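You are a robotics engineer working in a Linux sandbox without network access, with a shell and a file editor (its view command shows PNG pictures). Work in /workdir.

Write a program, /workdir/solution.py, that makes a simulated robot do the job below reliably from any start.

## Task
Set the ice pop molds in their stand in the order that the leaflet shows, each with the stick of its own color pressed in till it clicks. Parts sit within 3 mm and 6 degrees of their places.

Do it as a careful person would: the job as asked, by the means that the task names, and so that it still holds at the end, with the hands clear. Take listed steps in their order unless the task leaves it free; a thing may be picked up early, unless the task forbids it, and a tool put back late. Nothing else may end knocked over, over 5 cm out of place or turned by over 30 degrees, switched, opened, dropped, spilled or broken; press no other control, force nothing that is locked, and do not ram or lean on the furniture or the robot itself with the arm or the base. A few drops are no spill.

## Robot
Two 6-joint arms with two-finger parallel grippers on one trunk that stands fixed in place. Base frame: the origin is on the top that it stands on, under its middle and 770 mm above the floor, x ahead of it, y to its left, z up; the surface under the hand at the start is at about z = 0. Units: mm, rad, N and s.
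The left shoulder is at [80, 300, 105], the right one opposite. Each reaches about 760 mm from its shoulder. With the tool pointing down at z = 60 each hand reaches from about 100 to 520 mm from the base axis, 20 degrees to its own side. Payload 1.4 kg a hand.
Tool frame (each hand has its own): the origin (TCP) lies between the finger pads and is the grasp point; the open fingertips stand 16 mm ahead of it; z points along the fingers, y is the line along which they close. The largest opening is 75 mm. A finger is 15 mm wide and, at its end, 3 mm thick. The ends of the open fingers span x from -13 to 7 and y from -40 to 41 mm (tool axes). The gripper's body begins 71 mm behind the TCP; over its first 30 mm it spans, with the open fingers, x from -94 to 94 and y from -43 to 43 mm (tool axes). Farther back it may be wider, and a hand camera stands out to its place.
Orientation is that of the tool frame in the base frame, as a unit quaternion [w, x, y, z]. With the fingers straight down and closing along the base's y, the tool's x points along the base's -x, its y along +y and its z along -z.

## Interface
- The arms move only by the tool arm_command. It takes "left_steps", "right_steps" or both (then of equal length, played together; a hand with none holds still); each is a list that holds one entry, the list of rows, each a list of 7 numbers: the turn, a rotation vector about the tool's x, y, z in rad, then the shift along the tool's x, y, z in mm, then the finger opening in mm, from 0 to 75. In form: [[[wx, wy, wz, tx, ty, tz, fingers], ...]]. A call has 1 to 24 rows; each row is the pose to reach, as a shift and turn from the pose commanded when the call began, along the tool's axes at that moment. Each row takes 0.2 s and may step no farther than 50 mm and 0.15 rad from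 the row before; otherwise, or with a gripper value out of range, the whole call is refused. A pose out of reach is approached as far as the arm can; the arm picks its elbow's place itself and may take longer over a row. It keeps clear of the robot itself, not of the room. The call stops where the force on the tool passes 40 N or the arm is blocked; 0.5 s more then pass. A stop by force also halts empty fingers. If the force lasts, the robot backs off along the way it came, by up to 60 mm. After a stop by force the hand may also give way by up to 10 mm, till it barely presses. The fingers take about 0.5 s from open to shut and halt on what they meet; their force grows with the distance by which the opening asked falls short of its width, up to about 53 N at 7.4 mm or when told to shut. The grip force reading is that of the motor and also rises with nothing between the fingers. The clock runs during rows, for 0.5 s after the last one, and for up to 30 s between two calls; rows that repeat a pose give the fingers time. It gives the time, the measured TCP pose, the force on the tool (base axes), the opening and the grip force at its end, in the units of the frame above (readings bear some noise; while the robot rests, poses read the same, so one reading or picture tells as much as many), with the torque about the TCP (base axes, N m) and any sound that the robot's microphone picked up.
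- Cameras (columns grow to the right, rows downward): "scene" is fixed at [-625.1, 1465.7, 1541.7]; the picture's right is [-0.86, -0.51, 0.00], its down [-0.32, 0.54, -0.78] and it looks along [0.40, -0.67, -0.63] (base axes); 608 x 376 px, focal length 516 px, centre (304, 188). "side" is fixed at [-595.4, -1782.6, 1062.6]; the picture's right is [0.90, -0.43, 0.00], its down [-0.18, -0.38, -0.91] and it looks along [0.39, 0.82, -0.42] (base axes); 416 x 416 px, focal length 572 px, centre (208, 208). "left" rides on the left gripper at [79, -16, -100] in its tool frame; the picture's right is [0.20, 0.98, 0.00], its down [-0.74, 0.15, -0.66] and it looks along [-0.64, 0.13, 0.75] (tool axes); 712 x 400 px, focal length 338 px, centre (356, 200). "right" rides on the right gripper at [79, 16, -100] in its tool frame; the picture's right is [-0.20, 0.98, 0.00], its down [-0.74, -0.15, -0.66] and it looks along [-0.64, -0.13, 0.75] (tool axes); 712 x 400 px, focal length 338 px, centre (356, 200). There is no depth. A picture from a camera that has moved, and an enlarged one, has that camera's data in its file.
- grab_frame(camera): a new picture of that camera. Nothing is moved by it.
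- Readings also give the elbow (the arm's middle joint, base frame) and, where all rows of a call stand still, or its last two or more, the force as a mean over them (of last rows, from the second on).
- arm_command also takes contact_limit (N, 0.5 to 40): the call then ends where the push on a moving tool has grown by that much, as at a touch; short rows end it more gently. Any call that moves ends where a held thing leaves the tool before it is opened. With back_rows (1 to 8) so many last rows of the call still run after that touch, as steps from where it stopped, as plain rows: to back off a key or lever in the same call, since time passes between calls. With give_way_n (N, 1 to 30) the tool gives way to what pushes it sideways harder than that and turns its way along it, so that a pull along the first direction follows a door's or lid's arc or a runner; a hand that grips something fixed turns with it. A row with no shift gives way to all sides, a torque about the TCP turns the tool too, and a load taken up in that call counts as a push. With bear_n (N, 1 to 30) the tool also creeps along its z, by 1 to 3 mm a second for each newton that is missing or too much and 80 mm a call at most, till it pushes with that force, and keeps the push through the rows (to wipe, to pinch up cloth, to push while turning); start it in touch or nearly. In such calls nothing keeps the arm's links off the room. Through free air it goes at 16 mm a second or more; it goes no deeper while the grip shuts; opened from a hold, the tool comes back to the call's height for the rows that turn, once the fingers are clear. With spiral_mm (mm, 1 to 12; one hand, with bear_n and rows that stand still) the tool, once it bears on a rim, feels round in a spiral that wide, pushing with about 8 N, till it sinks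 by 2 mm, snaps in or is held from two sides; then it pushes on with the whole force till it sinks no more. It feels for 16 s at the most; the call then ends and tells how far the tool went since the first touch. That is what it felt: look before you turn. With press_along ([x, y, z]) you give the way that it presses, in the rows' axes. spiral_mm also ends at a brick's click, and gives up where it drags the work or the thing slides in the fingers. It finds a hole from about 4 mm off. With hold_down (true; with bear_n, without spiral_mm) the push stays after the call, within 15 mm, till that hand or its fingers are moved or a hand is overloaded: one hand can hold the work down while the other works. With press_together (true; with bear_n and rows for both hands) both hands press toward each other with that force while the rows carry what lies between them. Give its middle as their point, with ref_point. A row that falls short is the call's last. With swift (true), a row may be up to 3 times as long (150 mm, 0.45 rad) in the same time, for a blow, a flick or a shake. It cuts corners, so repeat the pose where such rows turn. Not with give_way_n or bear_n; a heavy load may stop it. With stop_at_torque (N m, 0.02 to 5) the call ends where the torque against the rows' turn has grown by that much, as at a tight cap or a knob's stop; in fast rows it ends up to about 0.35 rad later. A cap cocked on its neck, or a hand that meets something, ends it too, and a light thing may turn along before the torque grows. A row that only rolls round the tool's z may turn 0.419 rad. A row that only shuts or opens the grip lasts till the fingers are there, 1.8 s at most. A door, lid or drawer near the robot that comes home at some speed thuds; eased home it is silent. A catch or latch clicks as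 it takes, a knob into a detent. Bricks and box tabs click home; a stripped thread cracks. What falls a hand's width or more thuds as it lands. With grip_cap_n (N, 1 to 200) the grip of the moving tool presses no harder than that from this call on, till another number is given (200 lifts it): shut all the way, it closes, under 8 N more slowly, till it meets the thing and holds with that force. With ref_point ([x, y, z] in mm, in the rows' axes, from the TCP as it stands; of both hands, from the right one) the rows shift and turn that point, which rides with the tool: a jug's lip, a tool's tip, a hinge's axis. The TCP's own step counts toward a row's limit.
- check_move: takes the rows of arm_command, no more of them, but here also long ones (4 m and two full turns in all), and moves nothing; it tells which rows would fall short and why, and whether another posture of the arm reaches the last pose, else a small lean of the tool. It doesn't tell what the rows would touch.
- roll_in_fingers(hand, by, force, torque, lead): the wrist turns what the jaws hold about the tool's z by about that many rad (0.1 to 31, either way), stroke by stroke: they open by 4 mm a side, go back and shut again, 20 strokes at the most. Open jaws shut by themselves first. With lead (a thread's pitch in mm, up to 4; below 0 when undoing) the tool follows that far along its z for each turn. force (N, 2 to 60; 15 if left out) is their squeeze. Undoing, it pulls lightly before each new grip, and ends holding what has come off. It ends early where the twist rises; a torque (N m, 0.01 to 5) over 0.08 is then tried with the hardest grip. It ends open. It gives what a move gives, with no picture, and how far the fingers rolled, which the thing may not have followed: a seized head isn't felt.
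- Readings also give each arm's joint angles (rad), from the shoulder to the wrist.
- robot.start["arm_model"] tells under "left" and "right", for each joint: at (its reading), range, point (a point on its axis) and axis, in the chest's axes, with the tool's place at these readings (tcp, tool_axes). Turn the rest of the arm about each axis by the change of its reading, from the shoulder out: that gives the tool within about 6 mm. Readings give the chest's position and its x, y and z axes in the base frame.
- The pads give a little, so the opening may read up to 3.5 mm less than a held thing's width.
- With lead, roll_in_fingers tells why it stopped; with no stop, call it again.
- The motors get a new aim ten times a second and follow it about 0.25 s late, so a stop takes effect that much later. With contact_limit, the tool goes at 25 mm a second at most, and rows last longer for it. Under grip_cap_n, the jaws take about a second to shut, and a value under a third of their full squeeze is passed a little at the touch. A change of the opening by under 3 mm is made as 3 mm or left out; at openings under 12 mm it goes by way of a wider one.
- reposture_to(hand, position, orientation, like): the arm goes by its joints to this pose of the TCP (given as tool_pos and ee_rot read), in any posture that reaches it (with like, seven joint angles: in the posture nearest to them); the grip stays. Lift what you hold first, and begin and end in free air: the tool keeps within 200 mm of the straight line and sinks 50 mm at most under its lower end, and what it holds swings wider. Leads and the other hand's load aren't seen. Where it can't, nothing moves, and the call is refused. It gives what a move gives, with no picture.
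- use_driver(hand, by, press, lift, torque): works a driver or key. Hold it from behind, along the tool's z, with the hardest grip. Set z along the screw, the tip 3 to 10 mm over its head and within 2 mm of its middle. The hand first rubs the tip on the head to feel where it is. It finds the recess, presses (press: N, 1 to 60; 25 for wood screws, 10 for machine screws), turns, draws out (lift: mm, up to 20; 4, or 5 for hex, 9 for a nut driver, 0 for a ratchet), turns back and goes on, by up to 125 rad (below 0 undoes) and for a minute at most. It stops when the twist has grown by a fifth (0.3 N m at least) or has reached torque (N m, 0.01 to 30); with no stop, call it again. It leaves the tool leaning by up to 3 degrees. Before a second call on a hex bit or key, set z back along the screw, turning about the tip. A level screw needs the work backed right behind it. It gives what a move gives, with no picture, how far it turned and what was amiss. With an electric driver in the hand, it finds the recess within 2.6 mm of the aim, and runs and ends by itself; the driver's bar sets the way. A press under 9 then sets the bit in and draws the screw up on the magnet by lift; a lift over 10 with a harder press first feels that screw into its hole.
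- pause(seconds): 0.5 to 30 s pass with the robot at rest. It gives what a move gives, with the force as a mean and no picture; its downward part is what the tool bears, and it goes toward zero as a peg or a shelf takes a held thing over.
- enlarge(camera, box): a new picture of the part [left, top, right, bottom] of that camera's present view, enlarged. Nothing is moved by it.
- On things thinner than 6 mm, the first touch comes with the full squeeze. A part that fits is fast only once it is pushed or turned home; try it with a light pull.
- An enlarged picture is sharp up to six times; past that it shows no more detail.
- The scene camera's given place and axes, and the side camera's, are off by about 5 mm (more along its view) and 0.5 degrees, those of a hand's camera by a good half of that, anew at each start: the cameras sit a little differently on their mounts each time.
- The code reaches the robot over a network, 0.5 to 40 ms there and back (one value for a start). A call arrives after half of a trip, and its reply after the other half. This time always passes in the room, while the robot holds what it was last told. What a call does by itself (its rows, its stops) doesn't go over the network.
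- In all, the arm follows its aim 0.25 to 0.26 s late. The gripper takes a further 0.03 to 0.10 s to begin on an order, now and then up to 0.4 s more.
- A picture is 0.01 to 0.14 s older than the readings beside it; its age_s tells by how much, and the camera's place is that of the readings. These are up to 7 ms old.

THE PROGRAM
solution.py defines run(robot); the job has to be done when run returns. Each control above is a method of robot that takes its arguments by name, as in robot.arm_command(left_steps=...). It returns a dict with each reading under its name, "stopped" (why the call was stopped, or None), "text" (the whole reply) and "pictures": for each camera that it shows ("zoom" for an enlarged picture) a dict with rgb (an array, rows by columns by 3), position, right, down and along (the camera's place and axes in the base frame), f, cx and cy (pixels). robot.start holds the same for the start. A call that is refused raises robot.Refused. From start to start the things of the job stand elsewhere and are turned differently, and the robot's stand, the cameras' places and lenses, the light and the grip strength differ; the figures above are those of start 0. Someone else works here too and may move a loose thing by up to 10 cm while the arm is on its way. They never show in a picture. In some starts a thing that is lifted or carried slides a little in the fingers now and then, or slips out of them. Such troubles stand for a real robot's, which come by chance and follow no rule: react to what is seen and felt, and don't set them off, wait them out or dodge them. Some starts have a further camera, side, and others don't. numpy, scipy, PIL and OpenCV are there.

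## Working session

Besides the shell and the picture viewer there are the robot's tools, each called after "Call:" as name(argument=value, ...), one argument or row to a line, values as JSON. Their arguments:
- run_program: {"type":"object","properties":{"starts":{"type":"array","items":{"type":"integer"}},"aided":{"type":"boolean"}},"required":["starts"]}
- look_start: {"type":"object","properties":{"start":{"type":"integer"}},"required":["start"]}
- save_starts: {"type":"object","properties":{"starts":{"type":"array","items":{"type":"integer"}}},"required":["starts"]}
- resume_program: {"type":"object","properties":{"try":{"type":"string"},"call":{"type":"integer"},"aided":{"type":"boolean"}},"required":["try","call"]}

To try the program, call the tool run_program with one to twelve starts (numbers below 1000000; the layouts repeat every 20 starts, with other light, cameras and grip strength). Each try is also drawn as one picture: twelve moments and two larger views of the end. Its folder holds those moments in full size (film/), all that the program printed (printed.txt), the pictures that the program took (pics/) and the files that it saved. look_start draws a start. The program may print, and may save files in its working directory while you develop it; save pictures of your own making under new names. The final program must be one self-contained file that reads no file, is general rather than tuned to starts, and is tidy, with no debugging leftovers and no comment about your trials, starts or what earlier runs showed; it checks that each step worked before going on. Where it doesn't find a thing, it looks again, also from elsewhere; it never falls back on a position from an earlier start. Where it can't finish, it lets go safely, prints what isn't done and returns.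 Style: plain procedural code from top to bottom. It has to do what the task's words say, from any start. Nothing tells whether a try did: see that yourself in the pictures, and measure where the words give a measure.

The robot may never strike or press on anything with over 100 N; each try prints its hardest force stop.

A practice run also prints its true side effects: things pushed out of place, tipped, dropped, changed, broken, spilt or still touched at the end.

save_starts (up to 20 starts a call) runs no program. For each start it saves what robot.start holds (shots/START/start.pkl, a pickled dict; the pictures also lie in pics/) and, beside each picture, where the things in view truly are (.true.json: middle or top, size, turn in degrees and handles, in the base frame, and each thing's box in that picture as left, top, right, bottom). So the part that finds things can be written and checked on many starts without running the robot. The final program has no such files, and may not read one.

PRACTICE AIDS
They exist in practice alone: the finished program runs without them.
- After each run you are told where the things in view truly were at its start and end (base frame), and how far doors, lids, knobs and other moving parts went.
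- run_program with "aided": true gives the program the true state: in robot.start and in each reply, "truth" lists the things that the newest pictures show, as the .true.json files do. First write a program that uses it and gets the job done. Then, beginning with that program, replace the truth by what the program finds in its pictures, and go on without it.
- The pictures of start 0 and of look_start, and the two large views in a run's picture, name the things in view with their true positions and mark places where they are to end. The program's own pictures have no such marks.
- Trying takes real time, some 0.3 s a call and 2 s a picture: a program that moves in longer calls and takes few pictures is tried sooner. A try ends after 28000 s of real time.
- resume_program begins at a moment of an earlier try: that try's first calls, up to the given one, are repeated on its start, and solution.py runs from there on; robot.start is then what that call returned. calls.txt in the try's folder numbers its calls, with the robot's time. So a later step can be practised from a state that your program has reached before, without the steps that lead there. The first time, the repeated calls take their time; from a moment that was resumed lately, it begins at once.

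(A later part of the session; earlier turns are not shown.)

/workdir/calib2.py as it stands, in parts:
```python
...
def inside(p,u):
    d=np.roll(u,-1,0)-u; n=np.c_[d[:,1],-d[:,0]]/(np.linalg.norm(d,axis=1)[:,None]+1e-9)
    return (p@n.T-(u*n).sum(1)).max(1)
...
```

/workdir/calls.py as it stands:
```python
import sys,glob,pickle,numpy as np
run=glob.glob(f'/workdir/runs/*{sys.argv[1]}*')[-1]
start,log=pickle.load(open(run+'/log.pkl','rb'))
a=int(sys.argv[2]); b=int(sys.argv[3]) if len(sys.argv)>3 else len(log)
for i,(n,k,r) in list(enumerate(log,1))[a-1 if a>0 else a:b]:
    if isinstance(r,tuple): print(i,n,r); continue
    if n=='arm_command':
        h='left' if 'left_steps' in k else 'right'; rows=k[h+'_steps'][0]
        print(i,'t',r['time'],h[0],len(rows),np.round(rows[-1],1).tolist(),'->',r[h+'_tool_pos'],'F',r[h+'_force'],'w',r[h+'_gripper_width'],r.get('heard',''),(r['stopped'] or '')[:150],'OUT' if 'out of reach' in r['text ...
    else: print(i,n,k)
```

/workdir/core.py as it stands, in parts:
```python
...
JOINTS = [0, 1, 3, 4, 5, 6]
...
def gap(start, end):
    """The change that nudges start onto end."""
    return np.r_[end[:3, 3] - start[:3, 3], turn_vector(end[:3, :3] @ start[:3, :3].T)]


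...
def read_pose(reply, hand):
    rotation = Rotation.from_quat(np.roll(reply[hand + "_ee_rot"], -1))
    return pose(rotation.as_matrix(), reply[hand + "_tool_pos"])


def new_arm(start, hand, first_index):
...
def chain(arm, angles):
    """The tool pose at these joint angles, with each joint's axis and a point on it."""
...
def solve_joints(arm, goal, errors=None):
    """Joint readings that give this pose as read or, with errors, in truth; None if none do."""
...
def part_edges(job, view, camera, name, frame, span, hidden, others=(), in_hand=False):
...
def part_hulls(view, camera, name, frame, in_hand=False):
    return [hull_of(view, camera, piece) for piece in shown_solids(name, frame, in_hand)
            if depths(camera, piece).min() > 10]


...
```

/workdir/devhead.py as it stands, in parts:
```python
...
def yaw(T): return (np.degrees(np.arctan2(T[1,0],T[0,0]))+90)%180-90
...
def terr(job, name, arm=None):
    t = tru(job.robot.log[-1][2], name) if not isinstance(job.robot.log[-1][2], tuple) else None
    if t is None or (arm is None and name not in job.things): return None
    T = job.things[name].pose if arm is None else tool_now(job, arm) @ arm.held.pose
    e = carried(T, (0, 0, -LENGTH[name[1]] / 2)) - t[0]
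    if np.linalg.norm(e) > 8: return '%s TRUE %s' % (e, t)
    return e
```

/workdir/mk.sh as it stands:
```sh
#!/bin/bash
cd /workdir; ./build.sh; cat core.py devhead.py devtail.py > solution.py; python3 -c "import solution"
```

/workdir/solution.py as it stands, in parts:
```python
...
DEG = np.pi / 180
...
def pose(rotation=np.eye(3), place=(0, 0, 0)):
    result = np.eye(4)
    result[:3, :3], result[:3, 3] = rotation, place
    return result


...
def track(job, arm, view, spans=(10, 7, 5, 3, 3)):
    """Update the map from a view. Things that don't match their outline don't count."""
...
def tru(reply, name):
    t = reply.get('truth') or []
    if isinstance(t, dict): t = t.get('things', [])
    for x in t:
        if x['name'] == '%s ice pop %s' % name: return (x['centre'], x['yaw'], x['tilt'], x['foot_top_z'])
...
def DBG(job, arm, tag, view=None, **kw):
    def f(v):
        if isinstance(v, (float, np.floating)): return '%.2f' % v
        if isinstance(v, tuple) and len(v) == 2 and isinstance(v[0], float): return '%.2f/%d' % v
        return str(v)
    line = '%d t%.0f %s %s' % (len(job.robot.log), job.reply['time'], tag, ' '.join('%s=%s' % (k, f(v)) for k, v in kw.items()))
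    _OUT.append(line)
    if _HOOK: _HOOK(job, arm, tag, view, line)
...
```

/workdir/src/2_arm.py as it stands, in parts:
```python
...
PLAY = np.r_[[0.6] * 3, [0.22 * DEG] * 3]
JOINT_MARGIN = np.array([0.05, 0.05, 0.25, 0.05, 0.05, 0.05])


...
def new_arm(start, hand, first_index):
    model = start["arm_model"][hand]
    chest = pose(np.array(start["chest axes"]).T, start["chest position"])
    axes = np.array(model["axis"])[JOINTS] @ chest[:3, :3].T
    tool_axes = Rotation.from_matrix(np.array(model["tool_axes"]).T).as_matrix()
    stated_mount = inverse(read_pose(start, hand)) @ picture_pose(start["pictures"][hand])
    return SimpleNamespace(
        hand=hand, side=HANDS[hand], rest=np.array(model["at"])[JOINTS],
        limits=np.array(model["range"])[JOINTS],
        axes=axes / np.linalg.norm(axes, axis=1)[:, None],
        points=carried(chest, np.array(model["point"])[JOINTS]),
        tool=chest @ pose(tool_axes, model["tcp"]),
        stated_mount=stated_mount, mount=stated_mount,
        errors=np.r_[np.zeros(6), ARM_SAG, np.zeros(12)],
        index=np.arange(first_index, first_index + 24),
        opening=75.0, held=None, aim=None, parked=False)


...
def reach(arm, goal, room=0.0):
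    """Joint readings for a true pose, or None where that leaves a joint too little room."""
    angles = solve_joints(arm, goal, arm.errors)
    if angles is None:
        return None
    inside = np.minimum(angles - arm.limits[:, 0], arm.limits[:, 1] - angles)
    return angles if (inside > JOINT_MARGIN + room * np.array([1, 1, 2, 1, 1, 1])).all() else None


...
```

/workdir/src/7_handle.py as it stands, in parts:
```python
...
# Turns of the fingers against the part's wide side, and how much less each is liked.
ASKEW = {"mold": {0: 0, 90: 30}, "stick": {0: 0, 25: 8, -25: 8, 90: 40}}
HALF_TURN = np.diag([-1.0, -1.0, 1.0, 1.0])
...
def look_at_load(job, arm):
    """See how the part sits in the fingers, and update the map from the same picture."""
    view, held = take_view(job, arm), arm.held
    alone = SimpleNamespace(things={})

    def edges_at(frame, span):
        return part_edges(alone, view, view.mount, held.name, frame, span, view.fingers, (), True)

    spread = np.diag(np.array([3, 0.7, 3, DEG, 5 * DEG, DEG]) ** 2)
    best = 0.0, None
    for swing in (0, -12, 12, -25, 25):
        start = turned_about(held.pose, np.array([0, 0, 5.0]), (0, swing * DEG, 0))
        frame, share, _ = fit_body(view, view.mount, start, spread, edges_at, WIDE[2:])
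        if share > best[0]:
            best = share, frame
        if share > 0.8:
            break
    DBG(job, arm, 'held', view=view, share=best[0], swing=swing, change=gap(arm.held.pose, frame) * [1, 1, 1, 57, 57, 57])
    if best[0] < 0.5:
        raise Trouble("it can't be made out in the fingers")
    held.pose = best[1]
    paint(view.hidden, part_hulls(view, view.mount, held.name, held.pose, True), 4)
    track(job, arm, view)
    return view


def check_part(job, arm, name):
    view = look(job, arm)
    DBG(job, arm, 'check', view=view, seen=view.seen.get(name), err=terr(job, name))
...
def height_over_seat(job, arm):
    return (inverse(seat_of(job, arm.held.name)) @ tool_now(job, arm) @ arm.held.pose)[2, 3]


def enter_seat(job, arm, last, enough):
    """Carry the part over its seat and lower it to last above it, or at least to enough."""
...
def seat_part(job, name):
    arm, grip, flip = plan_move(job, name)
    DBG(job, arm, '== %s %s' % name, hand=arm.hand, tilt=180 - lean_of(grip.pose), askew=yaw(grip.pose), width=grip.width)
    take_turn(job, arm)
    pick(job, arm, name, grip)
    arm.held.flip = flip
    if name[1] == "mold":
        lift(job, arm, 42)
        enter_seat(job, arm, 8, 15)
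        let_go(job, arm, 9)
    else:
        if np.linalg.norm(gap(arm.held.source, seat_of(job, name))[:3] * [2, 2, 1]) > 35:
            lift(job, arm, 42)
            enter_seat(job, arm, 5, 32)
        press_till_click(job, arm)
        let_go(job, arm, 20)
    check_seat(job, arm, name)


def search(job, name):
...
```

View /workdir/runs/025_start2/film.png

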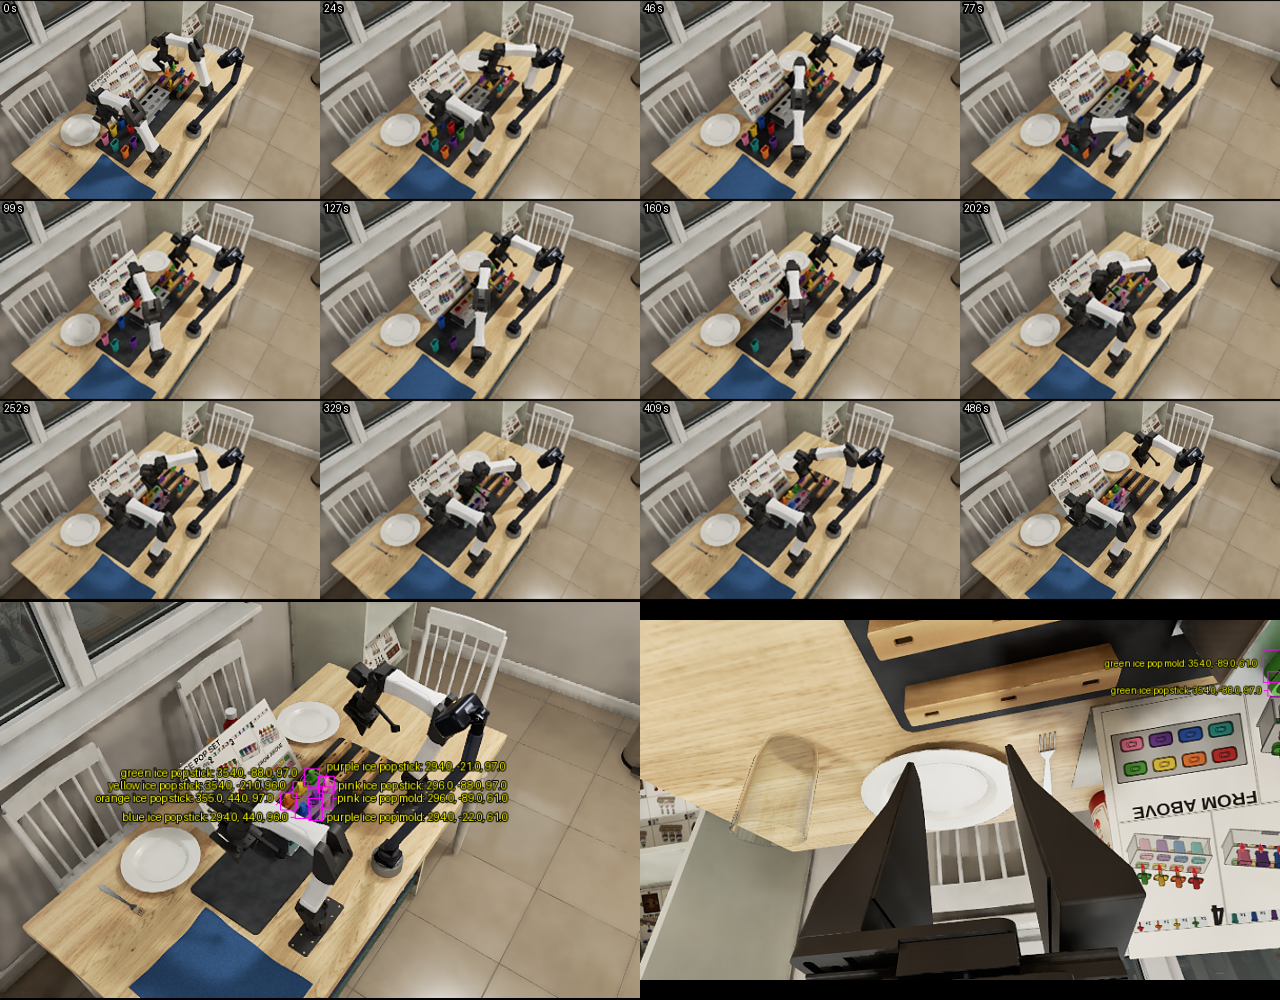

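```bash
cd /workdir && python3 - <<'EOF'
p='devhead.py'; s=open(p).read()
s=s.replace("""    if np.linalg.norm(e) > 8: return '%s TRUE %s' % (e, t)
    return e""","""    if np.linalg.norm(e) > 8 or t[2] > 10: return '%s TRUE %s' % (e, t)
    return np.r_[e, (yaw(T) - t[1] - 90 + 90) % 180 - 90]""")
open(p,'w').write(s)
p='src/7_handle.py'; s=open(p).read()
s=s.replace("""    best = 0.0, None
    for swing""","""    spread[3:, 3:] += np.outer(held.pose[:3, 2], held.pose[:3, 2]) * (4 * DEG) ** 2
    best = 0.0, None
    for swing""")
s=s.replace("""    track(job, arm, view)
    return view


def check_part""","""    track(job, arm, view)
    DBG(job, arm, 'inhand', err=terr(job, held.name, arm))
    return view


def check_part""")
open(p,'w').write(s)
EOF
./mk.sh; SRC=/workdir/solution.py V=1 python3 rep.py 025_start2 | grep 'held\|inhand\|DIV\|==' | cut -c1-150; grep -v 'np.outer(held' solution.py > /tmp/s2.py;  SRC=/tmp/s2.py V=1 python3 rep.py 025_start2 | grep 'inhand\|DIV' | cut -c1-150
```

```text
27 t29 == green mold hand=left tilt=22.50 askew=0.00 width=49.00
35 t40 held share=0.96 swing=0 change=[-0.7 -0.8  1.7 -0.1  0.4  0.4]
35 t40 inhand err=[ 0.5  3.9 -0.5  1.3]
45 t50 == yellow mold hand=left tilt=20.00 askew=0.00 width=49.00
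54 t63 held share=0.99 swing=0 change=[-0.3 -0.4  1.1 -0.  -0.2 -0. ]
54 t63 inhand err=[-0.9  3.4 -0.1  0.2]
62 t70 == orange mold hand=left tilt=20.00 askew=0.00 width=49.00
70 t82 held share=0.99 swing=0 change=[-0.6 -1.   1.7 -0.6  0.   0.3]
70 t82 inhand err=[-1.1  3.1 -0.7  0.3]
78 t89 == red mold hand=left tilt=20.00 askew=0.00 width=49.00
87 t99 held share=0.99 swing=0 change=[-0.5 -0.1  1.7 -0.3  0.3 -0.4]
87 t99 inhand err=[ 0.3  3.  -1.8  0.7]
95 t105 == pink mold hand=left tilt=20.00 askew=0.00 width=49.00
106 t120 held share=0.99 swing=0 change=[ 0.1 -0.3  1.  -0.5 -0.5 -0.1]
106 t120 inhand err=[-0.9  2.5 -0.   0.6]
DIVERGED at 113 arm_command grab_frame
35 t40 inhand err=[ 0.5  4.  -0.5  1.6]
54 t63 inhand err=[-0.9  3.4 -0.1  0.2]
70 t82 inhand err=[-1.1  3.1 -0.7  0.3]
87 t99 inhand err=[ 0.2  3.  -1.8  0.4]
106 t120 inhand err=[-0.9  2.5 -0.   0.5]
123 t141 inhand err=[-0.1  2.1 -1.4 -0.1]
142 t160 inhand err=[ 0.3  3.  -0.6  0.6]
159 t179 inhand err=[-0.2  2.2 -1.6 -0.5]
178 t200 inhand err=[ -1.2   0.2 -19.5] TRUE ([355.0, 107.0, 192.0], -90.0, 4, [136.0, 247.0])
201 t227 inhand err=[ 1.9  3.8 -1.6 -0.6]
220 t247 inhand err=[ 0.9  3.6 -2.1 -0.7]
253 t293 inhand err=[ 0.1  3.2 -1.   0. ]
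282 t329 inhand err=[-0.6  3.5 -2.5  0.9]
315 t378 inhand err=[ 0.8  3.8 -2.5  1.8]
342 t414 inhand err=[ 0.2  2.9 -1.1 -0.5]
DIVERGED at 366 arm_command grab_frame
```

```bash
cd /workdir && python3 calls.py 025_start2 172 189 | cut -c1-200; python3 - <<'EOF'
import pickle,numpy as np
start,log=pickle.load(open('/workdir/runs/025_start2/log.pkl','rb'))
for i in range(175,184):
    n,k,r=log[i]
    t=[x for x in r.get('truth',[]) if x['name']=='red ice pop stick']
    print(i+1,n,r.get('right_joint angles'),t and (t[0]['centre'],t[0]['yaw'],t[0]['tilt']), r['pictures'].get('right',{}).get('position'))
print(log[176][2]['text'][:600])
EOF
```

```text
172 grab_frame {'camera': 'right'}
173 t 193.0 r 1 [0.0, -0.0, 0.0, -1.7, -1.2, 0.2, 42.2] -> [234.3, -358.2, 99.8] F [0.6, -0.7, -1.4] w 42.2   
174 t 193.7 r 1 [-0.0, -0.0, 0.0, -0.8, -0.9, -0.7, 42.2] -> [234.6, -358.5, 99.9] F [-1.7, 0.5, -2.9] w 42.2   
175 t 194.6 r 1 [0, 0, 0, 0, 0, 0, 0] -> [234.5, -358.4, 99.7] F [-0.2, -0.9, 0.4] w 21.5   
176 t 195.8 r 3 [0.0, 0.0, 0.0, -21.4, -2.2, -36.0, 0.0] -> [234.8, -358.8, 142.5] F [-1.3, 0.5, -2.2] w 21.5   
177 t 200.5 r 20 [0.0, -0.1, -0.0, -335.2, 329.4, 88.9, 0.0] -> [355.9, 94.1, 215.8] F [0.9, 1.9, 1.0] w 21.5   
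178 grab_frame {'camera': 'right'}
179 t 201.6 r 2 [-0.0, 0.0, 0.0, 4.4, 3.4, 8.0, 0.0] -> [356.5, 98.1, 209.8] F [-0.4, -1.8, -1.0] w 21.5   
180 t 202.3 r 1 [0.0, 0.0, -0.0, 3.1, -0.5, 1.9, 0.0] -> [355.5, 96.7, 211.1] F [-0.1, -0.2, 0.2] w 21.5   
181 t 203.2 r 1 [-0.0, 0.0, -0.0, 2.6, 0.4, 3.8, 0.0] -> [354.3, 98.3, 205.2] F [-4.1, -8.3, -5.9] w 21.5   
182 t 204.0 r 1 [0.0, 0.0, -0.0, -1.0, -2.1, -0.6, 0.0] -> [356.2, 97.1, 206.4] F [-2.3, -3.3, -3.2] w 21.5   
183 t 205.2 r 3 [0.0, 0.0, -0.0, 7.4, 3.9, 17.4, 0.0] -> [357.7, 100.4, 188.0] F [4.0, 7.0, 4.6] w 21.5   
184 t 206.8 r 5 [0.0, 0.0, 0.0, 21.5, 5.2, 36.0, 0.0] -> [358.4, 103.7, 142.0] F [-4.4, -6.8, -2.6] w 21.5   
185 t 209.3 r 9 [0.0, 0.2, -0.0, 45.9, -1.7, 27.0, 0.0] -> [358.8, 100.0, 136.3] F [-3.3, -5.1, 5.1] w 21.5 snap  
186 t 210.5 r 3 [-0.0, -0.2, 0.1, -37.4, -3.4, -28.7, 0.0] -> [360.2, 100.1, 138.1] F [-4.8, -7.6, -4.7] w 21.5   
187 t 211.4 r 1 [0.0, 0.0, 0.0, 0.0, 0.0, 0.0, 42.2] -> [360.6, 99.8, 138.6] F [0.7, 1.2, 0.3] w 42.2   
188 t 212.8 r 4 [0.0, -0.0, 0.0, -22.2, -4.9, -35.3, 42.2] -> [360.4, 98.4, 183.3] F [-3.1, -4.8, -2.3] w 42.2   
189 grab_frame {'camera': 'right'}
176 arm_command [-0.527, -0.562, 0.0, 2.176, 1.203, 1.134, -0.99] ([237.0, -360.0, 109.0], -90.0, 0) None
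177 arm_command [1.016, 0.74, 0.0, 0.483, 1.391, 1.932, 0.375] ([355.0, 107.0, 192.0], -90.0, 4) None
178 grab_frame None ([355.0, 107.0, 192.0], -90.0, 4) [239.5  53.5 249.6]
179 arm_command [1.018, 0.686, 0.0, 0.614, 1.299, 1.934, 0.398] ([353.0, 107.0, 170.0], -91.0, 3) None
180 arm_command [1.018, 0.702, 0.0, 0.576, 1.328, 1.932, 0.398] ([352.0, 105.0, 171.0], -91.0, 3) None
181 arm_command [1.019, 0.696, 0.0, 0.611, 1.309, 1.923, 0.4] ([350.0, 107.0, 165.0], -91.0, 2) None
182 arm_command [1.014, 0.707, 0.0, 0.586, 1.325, 1.923, 0.396] ([350.0, 106.0, 166.0], -91.0, 2) None
183 arm_command [1.014, 0.771, 0.0, 0.534, 1.36, 1.922, 0.394] ([351.0, 107.0, 146.0], -91.0, 1) None
184 arm_command [1.018, 0.688, 0.0, 0.874, 1.121, 1.923, 0.396] ([353.0, 110.0, 101.0], -91.0, 2) None
time: 200.5
left_tool_pos: [293.3, 319.5, 196.5]
left_ee_rot: [0.171, 0.005, 0.985, 0.022]
left_force: [-0.5, -1.0, -1.5]
left_moment: [0.01, -0.02, 0.01]
left_gripper_width: 58.8
left_finger_force: 0.2
left_joint angles: [-0.054, -0.255, 0.0, 1.758, 1.293, 1.593, -0.068]
left_elbow: [12.8, 297.1, 360.1]
right_tool_pos: [355.9, 94.1, 215.8]
right_ee_rot: [0.309, -0.254, 0.916, 0.031]
right_force: [0.9, 1.9, 1.0]
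right_moment: [-0.03, 0.05, 0.05]
right_gripper_width: 21.5
right_finger_force: 60.0
right_joint angles: [1.016, 0.74, 0.0, 0.483, 1.391, 1.932, 0.375]
right_elbow: [163.9, -131.9, 299
```

```bash
cd /workdir && python3 - <<'EOF'
import pickle,numpy as np
from core import *
np.set_printoptions(precision=2,suppress=True,linewidth=200)
start,log=pickle.load(open('/workdir/runs/025_start2/log.pkl','rb'))
arm=new_arm(start,'right',24)
for i in list(range(174,188))+[199,201,202,280,282,283]:
    n,k,r=log[i]
    if n!='arm_command': continue
    q=np.array(r['right_joint angles'])[JOINTS]
    T=chain(arm,q)[0]; R=read_pose(r,'right')
    q2=solve_joints(arm,R)
    print(i+1,gap(T,R)*[1,1,1,57,57,57], (q2-q)*57.3, q[2])
EOF
```

```text
175 [ 0.04  0.26 -0.36  0.09  0.08  0.08] [ 0.03  0.11  0.02  0.01 -0.06 -0.04] 2.354
176 [ 0.17 -0.07  0.11  0.03 -0.05  0.12] [-0.07  0.06 -0.04  0.03 -0.11 -0.18] 2.176
177 [ 0.07 -0.25 -0.18  0.02 -0.1  -0.08] [ 0.01 -0.45  0.92 -0.53  0.12  0.05] 0.483
179 [ 0.27  0.17 -0.21 -0.05  0.03  0.  ] [-0.02  0.22 -0.35  0.18 -0.01 -0.02] 0.614
180 [ 0.09 -0.52 -0.34 -0.09  0.03 -0.04] [-0.03 -0.08  0.21 -0.03  0.02 -0.01] 0.576
181 [ 0.38 -0.36  0.27 -0.01 -0.1  -0.02] [-0.03 -0.11  0.16 -0.11  0.07 -0.06] 0.611
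182 [ 0.18  0.03  0.42  0.11  0.01 -0.09] [-0.03  0.04 -0.17  0.07 -0.03  0.08] 0.586
183 [ 0.01  0.48 -0.29  0.   -0.12  0.06] [ 0.06 -0.12  0.34 -0.3   0.09 -0.05] 0.534
184 [ 0.45 -0.26  0.42  0.04  0.01 -0.04] [-0.07  0.   -0.1   0.06 -0.04 -0.02] 0.874
185 [ 0.14 -0.64 -0.02 -0.12 -0.03 -0.13] [-0.02 -0.    0.    0.11  0.13  0.07] 0.937
186 [-0.43 -0.11 -0.27  0.06  0.05  0.03] [ 0.01 -0.17  0.34 -0.19 -0.07  0.01] 0.944
187 [-0.3   0.43 -0.51  0.   -0.04  0.1 ] [ 0.06 -0.04  0.2  -0.2   0.01 -0.05] 0.944
188 [ 0.09  0.1  -0.13 -0.01  0.06 -0.08] [-0.01  0.2  -0.35  0.22 -0.01  0.08] 0.599
200 [ 0.24  0.1   0.47  0.07 -0.01 -0.04] [-0.03  0.09 -0.25  0.11 -0.02  0.02] 0.77
202 [-0.33  0.17  0.31 -0.02 -0.02  0.09] [ 0.06 -0.02 -0.04  0.03  0.02 -0.05] 0.695
203 [ 0.24  0.    0.78  0.13 -0.03  0.03] [-0.05 -0.06 -0.07 -0.03 -0.07 -0.07] 0.859
281 [ 0.02 -0.11  0.05 -0.11 -0.04  0.  ] [ 0.02  0.13 -0.25  0.19  0.08 -0.02] 0.646
283 [-0.07  0.26  0.04 -0.    0.05 -0.08] [ 0.01  0.23 -0.43  0.27  0.    0.12] 0.649
284 [-0.18 -0.16 -0.4  -0.04  0.05 -0.03] [ 0.   -0.07  0.2  -0.06 -0.01  0.04] 0.621
```

```bash
cd /workdir && python3 - <<'EOF'
import pickle,numpy as np
from solution import *
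start,log=pickle.load(open('/workdir/runs/025_start2/log.pkl','rb'))
arm=new_arm(start,'right',24)
for nm,a,b in (('red',174,187),('teal',277,301),('blue',311,330)):
  for i in range(a,b):
    n,k,r=log[i]
    if n!='arm_command': continue
    T=read_pose(r,'right'); y=T[:3,1]
    t=tru(r,(nm,'stick'))
    print(i+1,nm,'toolyaw %.1f'%np.degrees(np.arctan2(-y[0],y[1])),t and t[:3],r['right_gripper_width'],r['right_force'],r['right_moment'])
EOF
```

```text
175 red toolyaw 30.1 ([237.0, -360.0, 66.0], -90.0, 0) 21.5 [-0.2, -0.9, 0.4] [0.02, 0.01, 0.03]
176 red toolyaw 30.1 ([237.0, -360.0, 109.0], -90.0, 0) 21.5 [-1.3, 0.5, -2.2] [-0.04, -0.05, 0.0]
177 red toolyaw 29.1 ([355.0, 107.0, 192.0], -90.0, 4) 21.5 [0.9, 1.9, 1.0] [-0.03, 0.05, 0.05]
179 red toolyaw 28.2 ([353.0, 107.0, 170.0], -91.0, 3) 21.5 [-0.4, -1.8, -1.0] [-0.01, 0.0, 0.0]
180 red toolyaw 28.2 ([352.0, 105.0, 171.0], -91.0, 3) 21.5 [-0.1, -0.2, 0.2] [0.01, -0.01, -0.01]
181 red toolyaw 28.5 ([350.0, 107.0, 165.0], -91.0, 2) 21.5 [-4.1, -8.3, -5.9] [0.09, -0.01, 0.02]
182 red toolyaw 28.3 ([350.0, 106.0, 166.0], -91.0, 2) 21.5 [-2.3, -3.3, -3.2] [0.01, -0.04, -0.03]
183 red toolyaw 28.8 ([351.0, 107.0, 146.0], -91.0, 1) 21.5 [4.0, 7.0, 4.6] [-0.08, 0.07, 0.01]
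184 red toolyaw 28.9 ([353.0, 110.0, 101.0], -91.0, 2) 21.5 [-4.4, -6.8, -2.6] [-0.01, 0.0, 0.05]
185 red toolyaw 28.6 ([355.0, 108.0, 97.0], -92.0, 0) 21.5 [-3.3, -5.1, 5.1] [-0.06, -0.07, 0.06]
186 red toolyaw 28.4 ([355.0, 108.0, 98.0], -92.0, 0) 21.5 [-4.8, -7.6, -4.7] [0.08, -0.03, -0.01]
187 red toolyaw 28.4 ([355.0, 108.0, 97.0], -92.0, 1) 42.2 [0.7, 1.2, 0.3] [-0.02, 0.02, 0.01]
278 teal toolyaw 30.4 ([236.0, -210.0, 66.0], -90.0, 1) 42.2 [-0.5, -0.9, 0.1] [-0.05, 0.02, 0.01]
279 teal toolyaw 30.3 ([236.0, -210.0, 66.0], -90.0, 1) 21.5 [1.0, 0.6, -0.4] [-0.01, 0.0, 0.01]
280 teal toolyaw 30.2 ([237.0, -209.0, 107.0], -90.0, 1) 21.5 [-2.3, -0.6, -4.1] [0.02, -0.07, -0.01]
281 teal toolyaw 29.4 ([293.0, 104.0, 186.0], -91.0, 4) 21.5 [-0.5, -2.5, -2.2] [0.03, 0.02, 0.04]
283 teal toolyaw 29.6 ([292.0, 107.0, 161.0], -91.0, 1) 21.5 [2.6, 5.8, 2.5] [-0.02, 0.01, 0.0]
284 teal toolyaw 29.6 ([293.0, 107.0, 165.0], -91.0, 1) 21.5 [-1.1, -0.5, -1.8] [-0.01, -0.02, 0.0]
285 teal toolyaw 29.5 ([294.0, 109.0, 145.0], -96.0, 1) 21.1 [0.5, 2.1, 1.3] [0.01, -0.01, -0.05]
286 teal toolyaw 29.6 ([295.0, 108.0, 98.0], -96.0, 2) 21.1 [1.0, 5.7, 3.0] [-0.1, 0.04, -0.03]
287 teal toolyaw 29.9 ([295.0, 108.0, 98.0], -97.0, 1) 20.7 [1.3, 4.7, 11.7] [-0.01, -0.1, 0.02]
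288 teal toolyaw 29.9 ([295.0, 108.0, 98.0], -97.0, 0) 21.1 [-0.3, -1.7, -1.6] [0.04, -0.04, -0.05]
289 teal toolyaw 30.0 ([295.0, 108.0, 98.0], -98.0, 1) 20.7 [0.6, -1.7, 14.2] [0.12, -0.22, 0.14]
290 teal toolyaw 29.9 ([295.0, 108.0, 98.0], -97.0, 1) 20.7 [4.1, 7.4, 2.7] [0.01, 0.05, 0.0]
291 teal toolyaw 30.5 ([295.0, 108.0, 98.0], -98.0, 0) 20.7 [1.2, -3.7, 19.0] [0.18, -0.28, 0.18]
292 teal toolyaw 30.4 ([295.0, 108.0, 98.0], -97.0, 0) 20.7 [2.5, 1.0, 0.1] [0.06, -0.03, 0.05]
293 teal toolyaw 34.0 ([294.0, 109.0, 97.0], -95.0, 0) 20.7 [1.0, 0.2, 19.8] [-0.09, -0.17, 0.01]
294 teal toolyaw 33.3 ([295.0, 109.0, 98.0], -95.0, 0) 20.7 [2.4, 5.5, 2.7] [0.02, -0.1, -0.02]
295 teal toolyaw 28.3 ([295.0, 108.0, 98.0], -100.0, 1) 20.7 [3.3, 2.5, 22.5] [-0.18, -0.13, 0.3]
296 teal toolyaw 28.3 ([295.0, 109.0, 98.0], -100.0, 1) 20.7 [-0.2, -6.9, -2.0] [0.14, -0.14, 0.18]
297 teal toolyaw 30.4 ([295.0, 109.0, 98.0], -98.0, 0) 20.7 [3.0, -1.2, 26.7] [-0.07, -0.05, 0.12]
298 teal toolyaw 30.2 ([295.0, 109.0, 98.0], -98.0, 0) 20.7 [-1.2, -5.3, 1.0] [0.09, -0.03, 0.04]
299 teal toolyaw 37.1 ([295.0, 109.0, 96.0], -92.0, 0) 20.7 [1.3, -1.7, 27.5] [-0.03, -0.03, -0.02]
300 teal toolyaw 36.6 ([295.0, 109.0, 96.0], -92.0, 0) 20.7 [4.0, 5.5, 9.6] [-0.06, 0.01, 0.06]
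301 teal toolyaw 37.0 ([295.0, 109.0, 96.0], -92.0, 1) 42.5 [0.4, 1.6, 4.7] [-0.01, -0.09, 0.06]
312 blue toolyaw 30.7 ([316.0, -360.0, 66.0], -90.0, 1) 21.1 [-4.5, -0.2, -0.1] [-0.02, -0.11, 0.07]
313 blue toolyaw 30.6 ([316.0, -360.0, 108.0], -90.0, 1) 21.1 [-1.6, 1.5, -1.8] [0.0, -0.04, -0.04]
314 blue toolyaw 30.7 ([294.0, 40.0, 181.0], -92.0, 1) 21.1 [-3.6, -6.9, -5.9] [0.06, 0.0, 0.05]
316 blue toolyaw 30.7 ([296.0, 43.0, 166.0], -92.0, 0) 21.1 [0.1, 1.9, 0.3] [-0.01, 0.04, -0.06]
317 blue toolyaw 31.0 ([295.0, 42.0, 166.0], -92.0, 1) 21.1 [2.8, 5.3, 4.0] [-0.05, -0.01, -0.01]
318 blue toolyaw 31.1 ([295.0, 42.0, 143.0], -92.0, 1) 21.1 [1.6, 2.7, 1.8] [-0.01, 0.0, 0.0]
319 blue toolyaw 31.1 ([294.0, 41.0, 104.0], -92.0, 1) 21.1 [0.2, 1.0, 0.7] [-0.01, 0.0, -0.03]
320 blue toolyaw 31.2 ([294.0, 42.0, 104.0], -92.0, 0) 21.1 [-2.4, -3.7, 7.5] [0.07, 0.01, 0.0]
321 blue toolyaw 31.0 ([295.0, 42.0, 104.0], -92.0, 1) 21.1 [1.9, 3.7, 0.2] [0.02, 0.0, -0.03]
322 blue toolyaw 31.4 ([294.0, 42.0, 104.0], -92.0, 0) 21.1 [1.5, 0.0, 15.9] [0.03, -0.04, -0.02]
323 blue toolyaw 31.3 ([294.0, 42.0, 104.0], -92.0, 0) 21.1 [3.4, 4.5, 3.1] [-0.02, 0.05, -0.02]
324 blue toolyaw 31.3 ([295.0, 43.0, 98.0], -92.0, 1) 21.1 [-0.2, -0.5, 19.8] [-0.12, -0.13, -0.02]
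325 blue toolyaw 31.0 ([294.0, 43.0, 98.0], -92.0, 1) 21.1 [-1.0, -3.8, -2.4] [0.08, -0.08, -0.01]
326 blue toolyaw 31.8 ([294.0, 43.0, 98.0], -92.0, 0) 21.1 [0.9, 1.0, 20.9] [-0.19, -0.15, -0.03]
327 blue toolyaw 31.8 ([294.0, 43.0, 98.0], -92.0, 0) 21.1 [-0.7, -1.4, -0.3] [0.02, -0.09, -0.02]
328 blue toolyaw 36.0 ([295.0, 43.0, 96.0], -88.0, 0) 21.1 [1.3, 1.6, 22.0] [-0.02, -0.22, -0.02]
329 blue toolyaw 35.8 ([294.0, 43.0, 96.0], -88.0, 0) 21.1 [-1.5, -4.3, -0.6] [0.02, -0.08, 0.03]
330 blue toolyaw 36.4 ([294.0, 43.0, 96.0], -88.0, 0) 42.2 [1.5, 1.5, 1.7] [0.03, -0.05, 0.0]
```

```bash
cd /workdir && python3 - <<'EOF'
p='src/2_arm.py'; s=open(p).read()
s=s.replace('''JOINT_MARGIN = np.array([0.05, 0.05, 0.25, 0.05, 0.05, 0.05])
''','''# Room kept at both ends of each joint's range; an arm at full stretch is read poorly.
JOINT_MARGIN = np.array([[0.05, 0.05, 0.55, 0.05, 0.05, 0.05], [-0.05] * 6]).T
''')
s=s.replace('limits=np.array(model["range"])[JOINTS],','limits=np.array(model["range"])[JOINTS] + JOINT_MARGIN,')
s=s.replace('''    return angles if (inside > JOINT_MARGIN + room * np.array([1, 1, 2, 1, 1, 1])).all() else None''','''    return angles if inside.min() > room else None''')
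open(p,'w').write(s)
p='src/7_handle.py'; s=open(p).read()
s=s.replace('"stick": {0: 0, 25: 8, -25: 8, 90: 40}','"stick": {0: 0, 15: 7, -15: 7, 25: 13, -25: 13, 90: 40}')
s=s.replace('''    alone = SimpleNamespace(things={})

    def edges_at(frame, span):
        return part_edges(alone, view, view.mount, held.name, frame, span, view.fingers, (), True)
''','''    alone, mold = SimpleNamespace(things={}), (held.name[0], "mold")
    twin = part_hulls(view, view.camera, mold, job.things[mold].pose) if mold in job.things else ()

    def edges_at(frame, span):
        return part_edges(alone, view, view.mount, held.name, frame, span, view.fingers, twin, True)
''')
s=s.replace('''            enter_seat(job, arm, 5, 32)
''','''            enter_seat(job, arm, 5, 32)
        if height_over_seat(job, arm) < 20:
            look_at_load(job, arm)
''')
open(p,'w').write(s)
EOF
./mk.sh; cat > summ.sh <<'EOF'
#!/bin/bash
# summary of a run folder set: troubles, snaps
for d in /workdir/runs/$1*; do echo "--- $(basename $d)"; python3 - "$d" <<'PY'
import sys,re
L=open(sys.argv[1]+'/dbg.txt').read().split('\n')
out=[];cur=''
for l in L:
    if ' survey ' in l and 'missing=[]' not in l: print(l[:200])
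    m=re.search(r'== (\w+) (\w+) hand=(\w)\w+ tilt=([\d.]+) askew=([-\d.]+)',l)
    if m and m[2]=='stick': cur='%s %s%.0f/%.0f'%(m[1][:3],m[3],float(m[4]),float(m[5]))
    m=re.search(r'press (\d+) (-?\d+) .*heard=\S*snap',l)
    if m: out.append(cur+':%s%s'%(m[1],'' if m[2]=='0' else '~'+m[2]))
    if '!!' in l or 'Error' in l or 'File' in l: print(l[:230])
print(' | '.join(out))
PY
done
EOF
chmod +x summ.sh
```

```text
(no output)
```

Call:
run_program(
  starts=[0,1,3,4],
  aided=true,
)

```text
start 0: the program ran to its end; ended at 484 s after 428 calls; force stops 0; side effects: none; picture: runs/026_start0/film.png
truly, at the start (base frame, mm): red ice pop mold middle [315.0, 230.0, 53.0], turned -90.0 degrees; orange ice pop mold middle [237.0, 380.0, 53.0], turned -90.0 degrees; yellow ice pop mold middle [393.0, 305.0, 53.0], turned -90.0 degrees; green ice pop mold middle [237.0, 230.0, 53.0], turned -90.0 degrees; teal ice pop mold middle [315.0, 380.0, 53.0], turned -90.0 degrees; blue ice pop mold middle [393.0, 230.0, 53.0], turned -90.0 degrees; purple ice pop mold middle [237.0, 305.0, 53.0], turned -90.0 degrees; pink ice pop mold middle [393.0, 380.0, 53.0], turned -90.0 degrees; red ice pop stick middle [237.0, -360.0, 66.0], turned -90.0 degrees; orange ice pop stick middle [392.0, -285.0, 66.0], turned -90.0 degrees; yellow ice pop stick middle [316.0, -210.0, 66.0], turned -90.0 degrees; green ice pop stick middle [392.0, -360.0, 66.0], turned -90.0 degrees; teal ice pop stick middle [236.0, -210.0, 66.0], turned -90.0 degrees; blue ice pop stick middle [316.0, -360.0, 66.0], turned -90.0 degrees; purple ice pop stick middle [392.0, -210.0, 66.0], turned -90.0 degrees; pink ice pop stick middle [237.0, -285.0, 66.0], turned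 -90.0 degrees
truly, at the end (base frame, mm): red ice pop mold middle [354.0, 109.0, 61.0], turned -90.0 degrees; orange ice pop mold middle [354.0, 43.0, 61.0], turned -90.0 degrees; yellow ice pop mold middle [354.0, -23.0, 61.0], turned -90.0 degrees; green ice pop mold middle [355.0, -89.0, 61.0], turned -90.0 degrees; teal ice pop mold middle [295.0, 109.0, 61.0], turned -90.0 degrees; blue ice pop mold middle [294.0, 44.0, 61.0], turned -90.0 degrees; purple ice pop mold middle [294.0, -23.0, 61.0], turned -90.0 degrees; pink ice pop mold middle [295.0, -88.0, 61.0], turned -90.0 degrees; red ice pop stick middle [354.0, 109.0, 97.0], turned -92.0 degrees; orange ice pop stick middle [354.0, 43.0, 97.0], turned -90.0 degrees; yellow ice pop stick middle [354.0, -23.0, 97.0], turned -90.0 degrees; green ice pop stick middle [355.0, -89.0, 97.0], turned -90.0 degrees; teal ice pop stick middle [295.0, 110.0, 97.0], turned -91.0 degrees; blue ice pop stick middle [294.0, 43.0, 97.0], turned -89.0 degrees; purple ice pop stick middle [294.0, -24.0, 96.0], turned -89.0 degrees; pink ice pop stick middle [295.0, -88.0, 97.0], turned -92.0 degrees
not done: []

start 1: the program ran to its end; ended at 450 s after 403 calls; force stops 0; side effects: none; picture: runs/026_start1/film.png
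truly, at the start (base frame, mm): red ice pop mold middle [315.0, 230.0, 53.0], turned -90.0 degrees; orange ice pop mold middle [237.0, 380.0, 53.0], turned -90.0 degrees; yellow ice pop mold middle [393.0, 305.0, 53.0], turned -90.0 degrees; green ice pop mold middle [237.0, 230.0, 53.0], turned -90.0 degrees; teal ice pop mold middle [315.0, 380.0, 53.0], turned -90.0 degrees; blue ice pop mold middle [393.0, 230.0, 53.0], turned -90.0 degrees; purple ice pop mold middle [237.0, 305.0, 53.0], turned -90.0 degrees; pink ice pop mold middle [393.0, 380.0, 53.0], turned -90.0 degrees; red ice pop stick middle [237.0, -360.0, 66.0], turned -90.0 degrees; orange ice pop stick middle [393.0, -285.0, 66.0], turned -90.0 degrees; yellow ice pop stick middle [316.0, -210.0, 66.0], turned -90.0 degrees; green ice pop stick middle [392.0, -360.0, 66.0], turned -90.0 degrees; teal ice pop stick middle [236.0, -210.0, 66.0], turned -90.0 degrees; blue ice pop stick middle [316.0, -360.0, 66.0], turned -90.0 degrees; purple ice pop stick middle [392.0, -210.0, 66.0], turned -90.0 degrees; pink ice pop stick middle [237.0, -285.0, 66.0], turned -90.0 degrees
truly, at the end (base frame, mm): red ice pop mold middle [354.0, 109.0, 61.0], turned -91.0 degrees; orange ice pop mold middle [354.0, 43.0, 61.0], turned -90.0 degrees; yellow ice pop mold middle [354.0, -23.0, 61.0], turned -90.0 degrees; green ice pop mold middle [355.0, -89.0, 61.0], turned -90.0 degrees; teal ice pop mold middle [294.0, 108.0, 61.0], turned -90.0 degrees; blue ice pop mold middle [295.0, 42.0, 61.0], turned -90.0 degrees; purple ice pop mold middle [294.0, -23.0, 61.0], turned -90.0 degrees; pink ice pop mold middle [294.0, -89.0, 61.0], turned -90.0 degrees; red ice pop stick middle [354.0, 109.0,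 97.0], turned -91.0 degrees; orange ice pop stick middle [354.0, 43.0, 96.0], turned -89.0 degrees; yellow ice pop stick middle [354.0, -24.0, 96.0], turned -89.0 degrees; green ice pop stick middle [355.0, -90.0, 96.0], turned -90.0 degrees; teal ice pop stick middle [294.0, 109.0, 96.0], turned -92.0 degrees; blue ice pop stick middle [295.0, 42.0, 97.0], turned -89.0 degrees; purple ice pop stick middle [294.0, -24.0, 96.0], turned -89.0 degrees; pink ice pop stick middle [294.0, -89.0, 96.0], turned -89.0 degrees
not done: []

start 3: the program ran to its end; ended at 429 s after 369 calls; force stops 0; side effects: none; picture: runs/026_start3/film.png
truly, at the start (base frame, mm): red ice pop mold middle [315.0, 230.0, 53.0], turned -90.0 degrees; orange ice pop mold middle [237.0, 380.0, 53.0], turned -90.0 degrees; yellow ice pop mold middle [393.0, 305.0, 53.0], turned -90.0 degrees; green ice pop mold middle [237.0, 230.0, 53.0], turned -90.0 degrees; teal ice pop mold middle [315.0, 380.0, 53.0], turned -90.0 degrees; blue ice pop mold middle [393.0, 230.0, 53.0], turned -90.0 degrees; purple ice pop mold middle [237.0, 305.0, 53.0], turned -90.0 degrees; pink ice pop mold middle [393.0, 380.0, 53.0], turned -90.0 degrees; red ice pop stick middle [237.0, -360.0, 66.0], turned -90.0 degrees; orange ice pop stick middle [393.0, -285.0, 66.0], turned -90.0 degrees; yellow ice pop stick middle [316.0, -210.0, 66.0], turned -90.0 degrees; green ice pop stick middle [392.0, -360.0, 66.0], turned -90.0 degrees; teal ice pop stick middle [236.0, -210.0, 66.0], turned -90.0 degrees; blue ice pop stick middle [316.0, -360.0, 66.0], turned -90.0 degrees; purple ice pop stick middle [392.0, -210.0, 66.0], turned -90.0 degrees; pink ice pop stick middle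 [237.0, -285.0, 66.0], turned -90.0 degrees
truly, at the end (base frame, mm): red ice pop mold middle [355.0, 109.0, 61.0], turned -92.0 degrees; orange ice pop mold middle [354.0, 42.0, 61.0], turned -90.0 degrees; yellow ice pop mold middle [354.0, -23.0, 61.0], turned -90.0 degrees; green ice pop mold middle [355.0, -90.0, 61.0], turned -89.0 degrees; teal ice pop mold middle [295.0, 108.0, 61.0], turned -90.0 degrees; blue ice pop mold middle [295.0, 44.0, 61.0], turned -91.0 degrees; purple ice pop mold middle [295.0, -23.0, 61.0], turned -90.0 degrees; pink ice pop mold middle [295.0, -90.0, 61.0], turned -90.0 degrees; red ice pop stick middle [355.0, 109.0, 97.0], turned -91.0 degrees; orange ice pop stick middle [354.0, 42.0, 97.0], turned -87.0 degrees; green ice pop stick middle [355.0, -89.0, 96.0], turned -90.0 degrees; teal ice pop stick middle [295.0, 109.0, 97.0], turned -88.0 degrees; purple ice pop stick middle [295.0, -23.0, 97.0], turned -88.0 degrees; pink ice pop stick middle [295.0, -90.0, 96.0], turned -89.0 degrees; water glass middle [445.0, -560.0, 60.0], turned 90.0 degrees; black work board middle [315.0, 10.0, 22.0], turned -90.0 degrees
not done: []

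start 4: the program ran to its end; ended at 547 s after 470 calls; force stops 0; side effects: none; picture: runs/026_start4/film.png
truly, at the start (base frame, mm): red ice pop mold middle [315.0, 230.0, 53.0], turned -90.0 degrees; orange ice pop mold middle [237.0, 380.0, 53.0], turned -90.0 degrees; yellow ice pop mold middle [393.0, 305.0, 53.0], turned -90.0 degrees; green ice pop mold middle [237.0, 230.0, 53.0], turned -90.0 degrees; teal ice pop mold middle [315.0, 380.0, 53.0], turned -90.0 degrees; blue ice pop mold middle [393.0, 230.0, 53.0], turned -90.0 degrees; purple ice pop mold middle [237.0, 305.0, 53.0], turned -90.0 degrees; pink ice pop mold middle [393.0, 380.0, 53.0], turned -90.0 degrees; red ice pop stick middle [237.0, -360.0, 66.0], turned -90.0 degrees; orange ice pop stick middle [393.0, -285.0, 66.0], turned -90.0 degrees; yellow ice pop stick middle [316.0, -210.0, 66.0], turned -90.0 degrees; green ice pop stick middle [392.0, -360.0, 66.0], turned -90.0 degrees; teal ice pop stick middle [236.0, -210.0, 66.0], turned -90.0 degrees; blue ice pop stick middle [316.0, -360.0, 66.0], turned -90.0 degrees; purple ice pop stick middle [392.0, -210.0, 66.0], turned -90.0 degrees; pink ice pop stick middle [237.0, -285.0, 66.0], turned -90.0 degrees
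truly, at the end (base frame, mm): red ice pop mold middle [354.0, 108.0, 61.0], turned -90.0 degrees; orange ice pop mold middle [354.0, 42.0, 61.0], turned -90.0 degrees; green ice pop mold middle [354.0, -89.0, 61.0], turned -90.0 degrees; teal ice pop mold middle [294.0, 109.0, 61.0], turned -91.0 degrees; purple ice pop mold middle [294.0, -24.0, 61.0], turned -90.0 degrees; red ice pop stick middle [354.0, 107.0, 97.0], turned -91.0 degrees; orange ice pop stick middle [354.0, 42.0, 96.0], turned -88.0 degrees; yellow ice pop stick middle [355.0, -25.0, 97.0], turned -90.0 degrees; green ice pop stick middle [392.0, -360.0, 66.0], turned -90.0 degrees; teal ice pop stick middle [294.0, 108.0, 97.0], turned -91.0 degrees; blue ice pop stick middle [295.0, 41.0, 97.0], turned -91.0 degrees; purple ice pop stick middle [294.0, -23.0, 97.0], turned -90.0 degrees; pink ice pop stick middle [295.0, -90.0, 96.0], turned -89.0 degrees; water glass middle [445.0, -560.0, 60.0], turned 90.0 degrees; black work board middle [315.0, 10.0, 22.0], turned -90.0 degrees; ice pop stand middle [325.0, 10.0, 52.0], turned -90.0 degrees
not done: [('green', 'stick')]
```

```bash
cd /workdir && ./summ.sh 026
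```

```text
--- 026_start0
328 t368 !! blue stick a move was refused: row 1 steps farther than a row can; nothing moved stop=None at=[ 315.9 -360.1  119.3] truth=([294.0, 42.0, 97.0], -85.0, 1, [44.0, 151.0])
red r40/15:10 | ora r38/0:10 | yel r30/0:16 | gre r25/0:10 | tea r50/0:22 | blu l22/0:22~4 | pur r25/15:22~4
--- 026_start1
362 t400 !! pink stick it slipped out of the fingers stop=stopped in row 4 (right hand): the held thing left the tool; the comma at=[ 239.4 -286.5  158.2] truth=([238.0, -285.0, 66.0], -90.0, 2, [12.0, 120.0])
red r35/15:10 | ora r30/0:10 | yel r22/0:10 | gre r20/0:10 | tea r32/15:22 | blu r25/15:22~4 | pur r22/0:10 | pin r20/0:28
--- 026_start3
red r38/15:10 | yel r30/0:10 | gre r25/0:10 | tea r35/15:22~4 | blu r30/15:10 | pur r30/0:10 | pin r25/0:10
--- 026_start4
26 t31 survey missing=[('green', 'stick')] readings=6 kinds=1
297 t342 !! green stick it can't be found stop=None at=None truth=([392.0, -360.0, 66.0], -90.0, 1, [13.0, 119.0])
374 t430 !! purple stick a move was refused: row 1 steps farther than a row can; nothing moved stop=None at=[ 393.  -212.6  119.1] truth=([290.0, -23.0, 101.0], -83.0, 1, [47.0, 154.0])
413 t481 !! purple stick a move was refused: row 1 steps farther than a row can; nothing moved stop=None at=[294.8 -26.  148.8] truth=([295.0, -22.0, 98.0], -82.0, 0, [44.0, 151.0])
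red r35/15:16 | ora r32/0:22~-4 | yel r25/0:22~-4 | tea r32/15:16 | blu r25/15:10 | pur r25/0:22~-4 | pin r20/0:10
```

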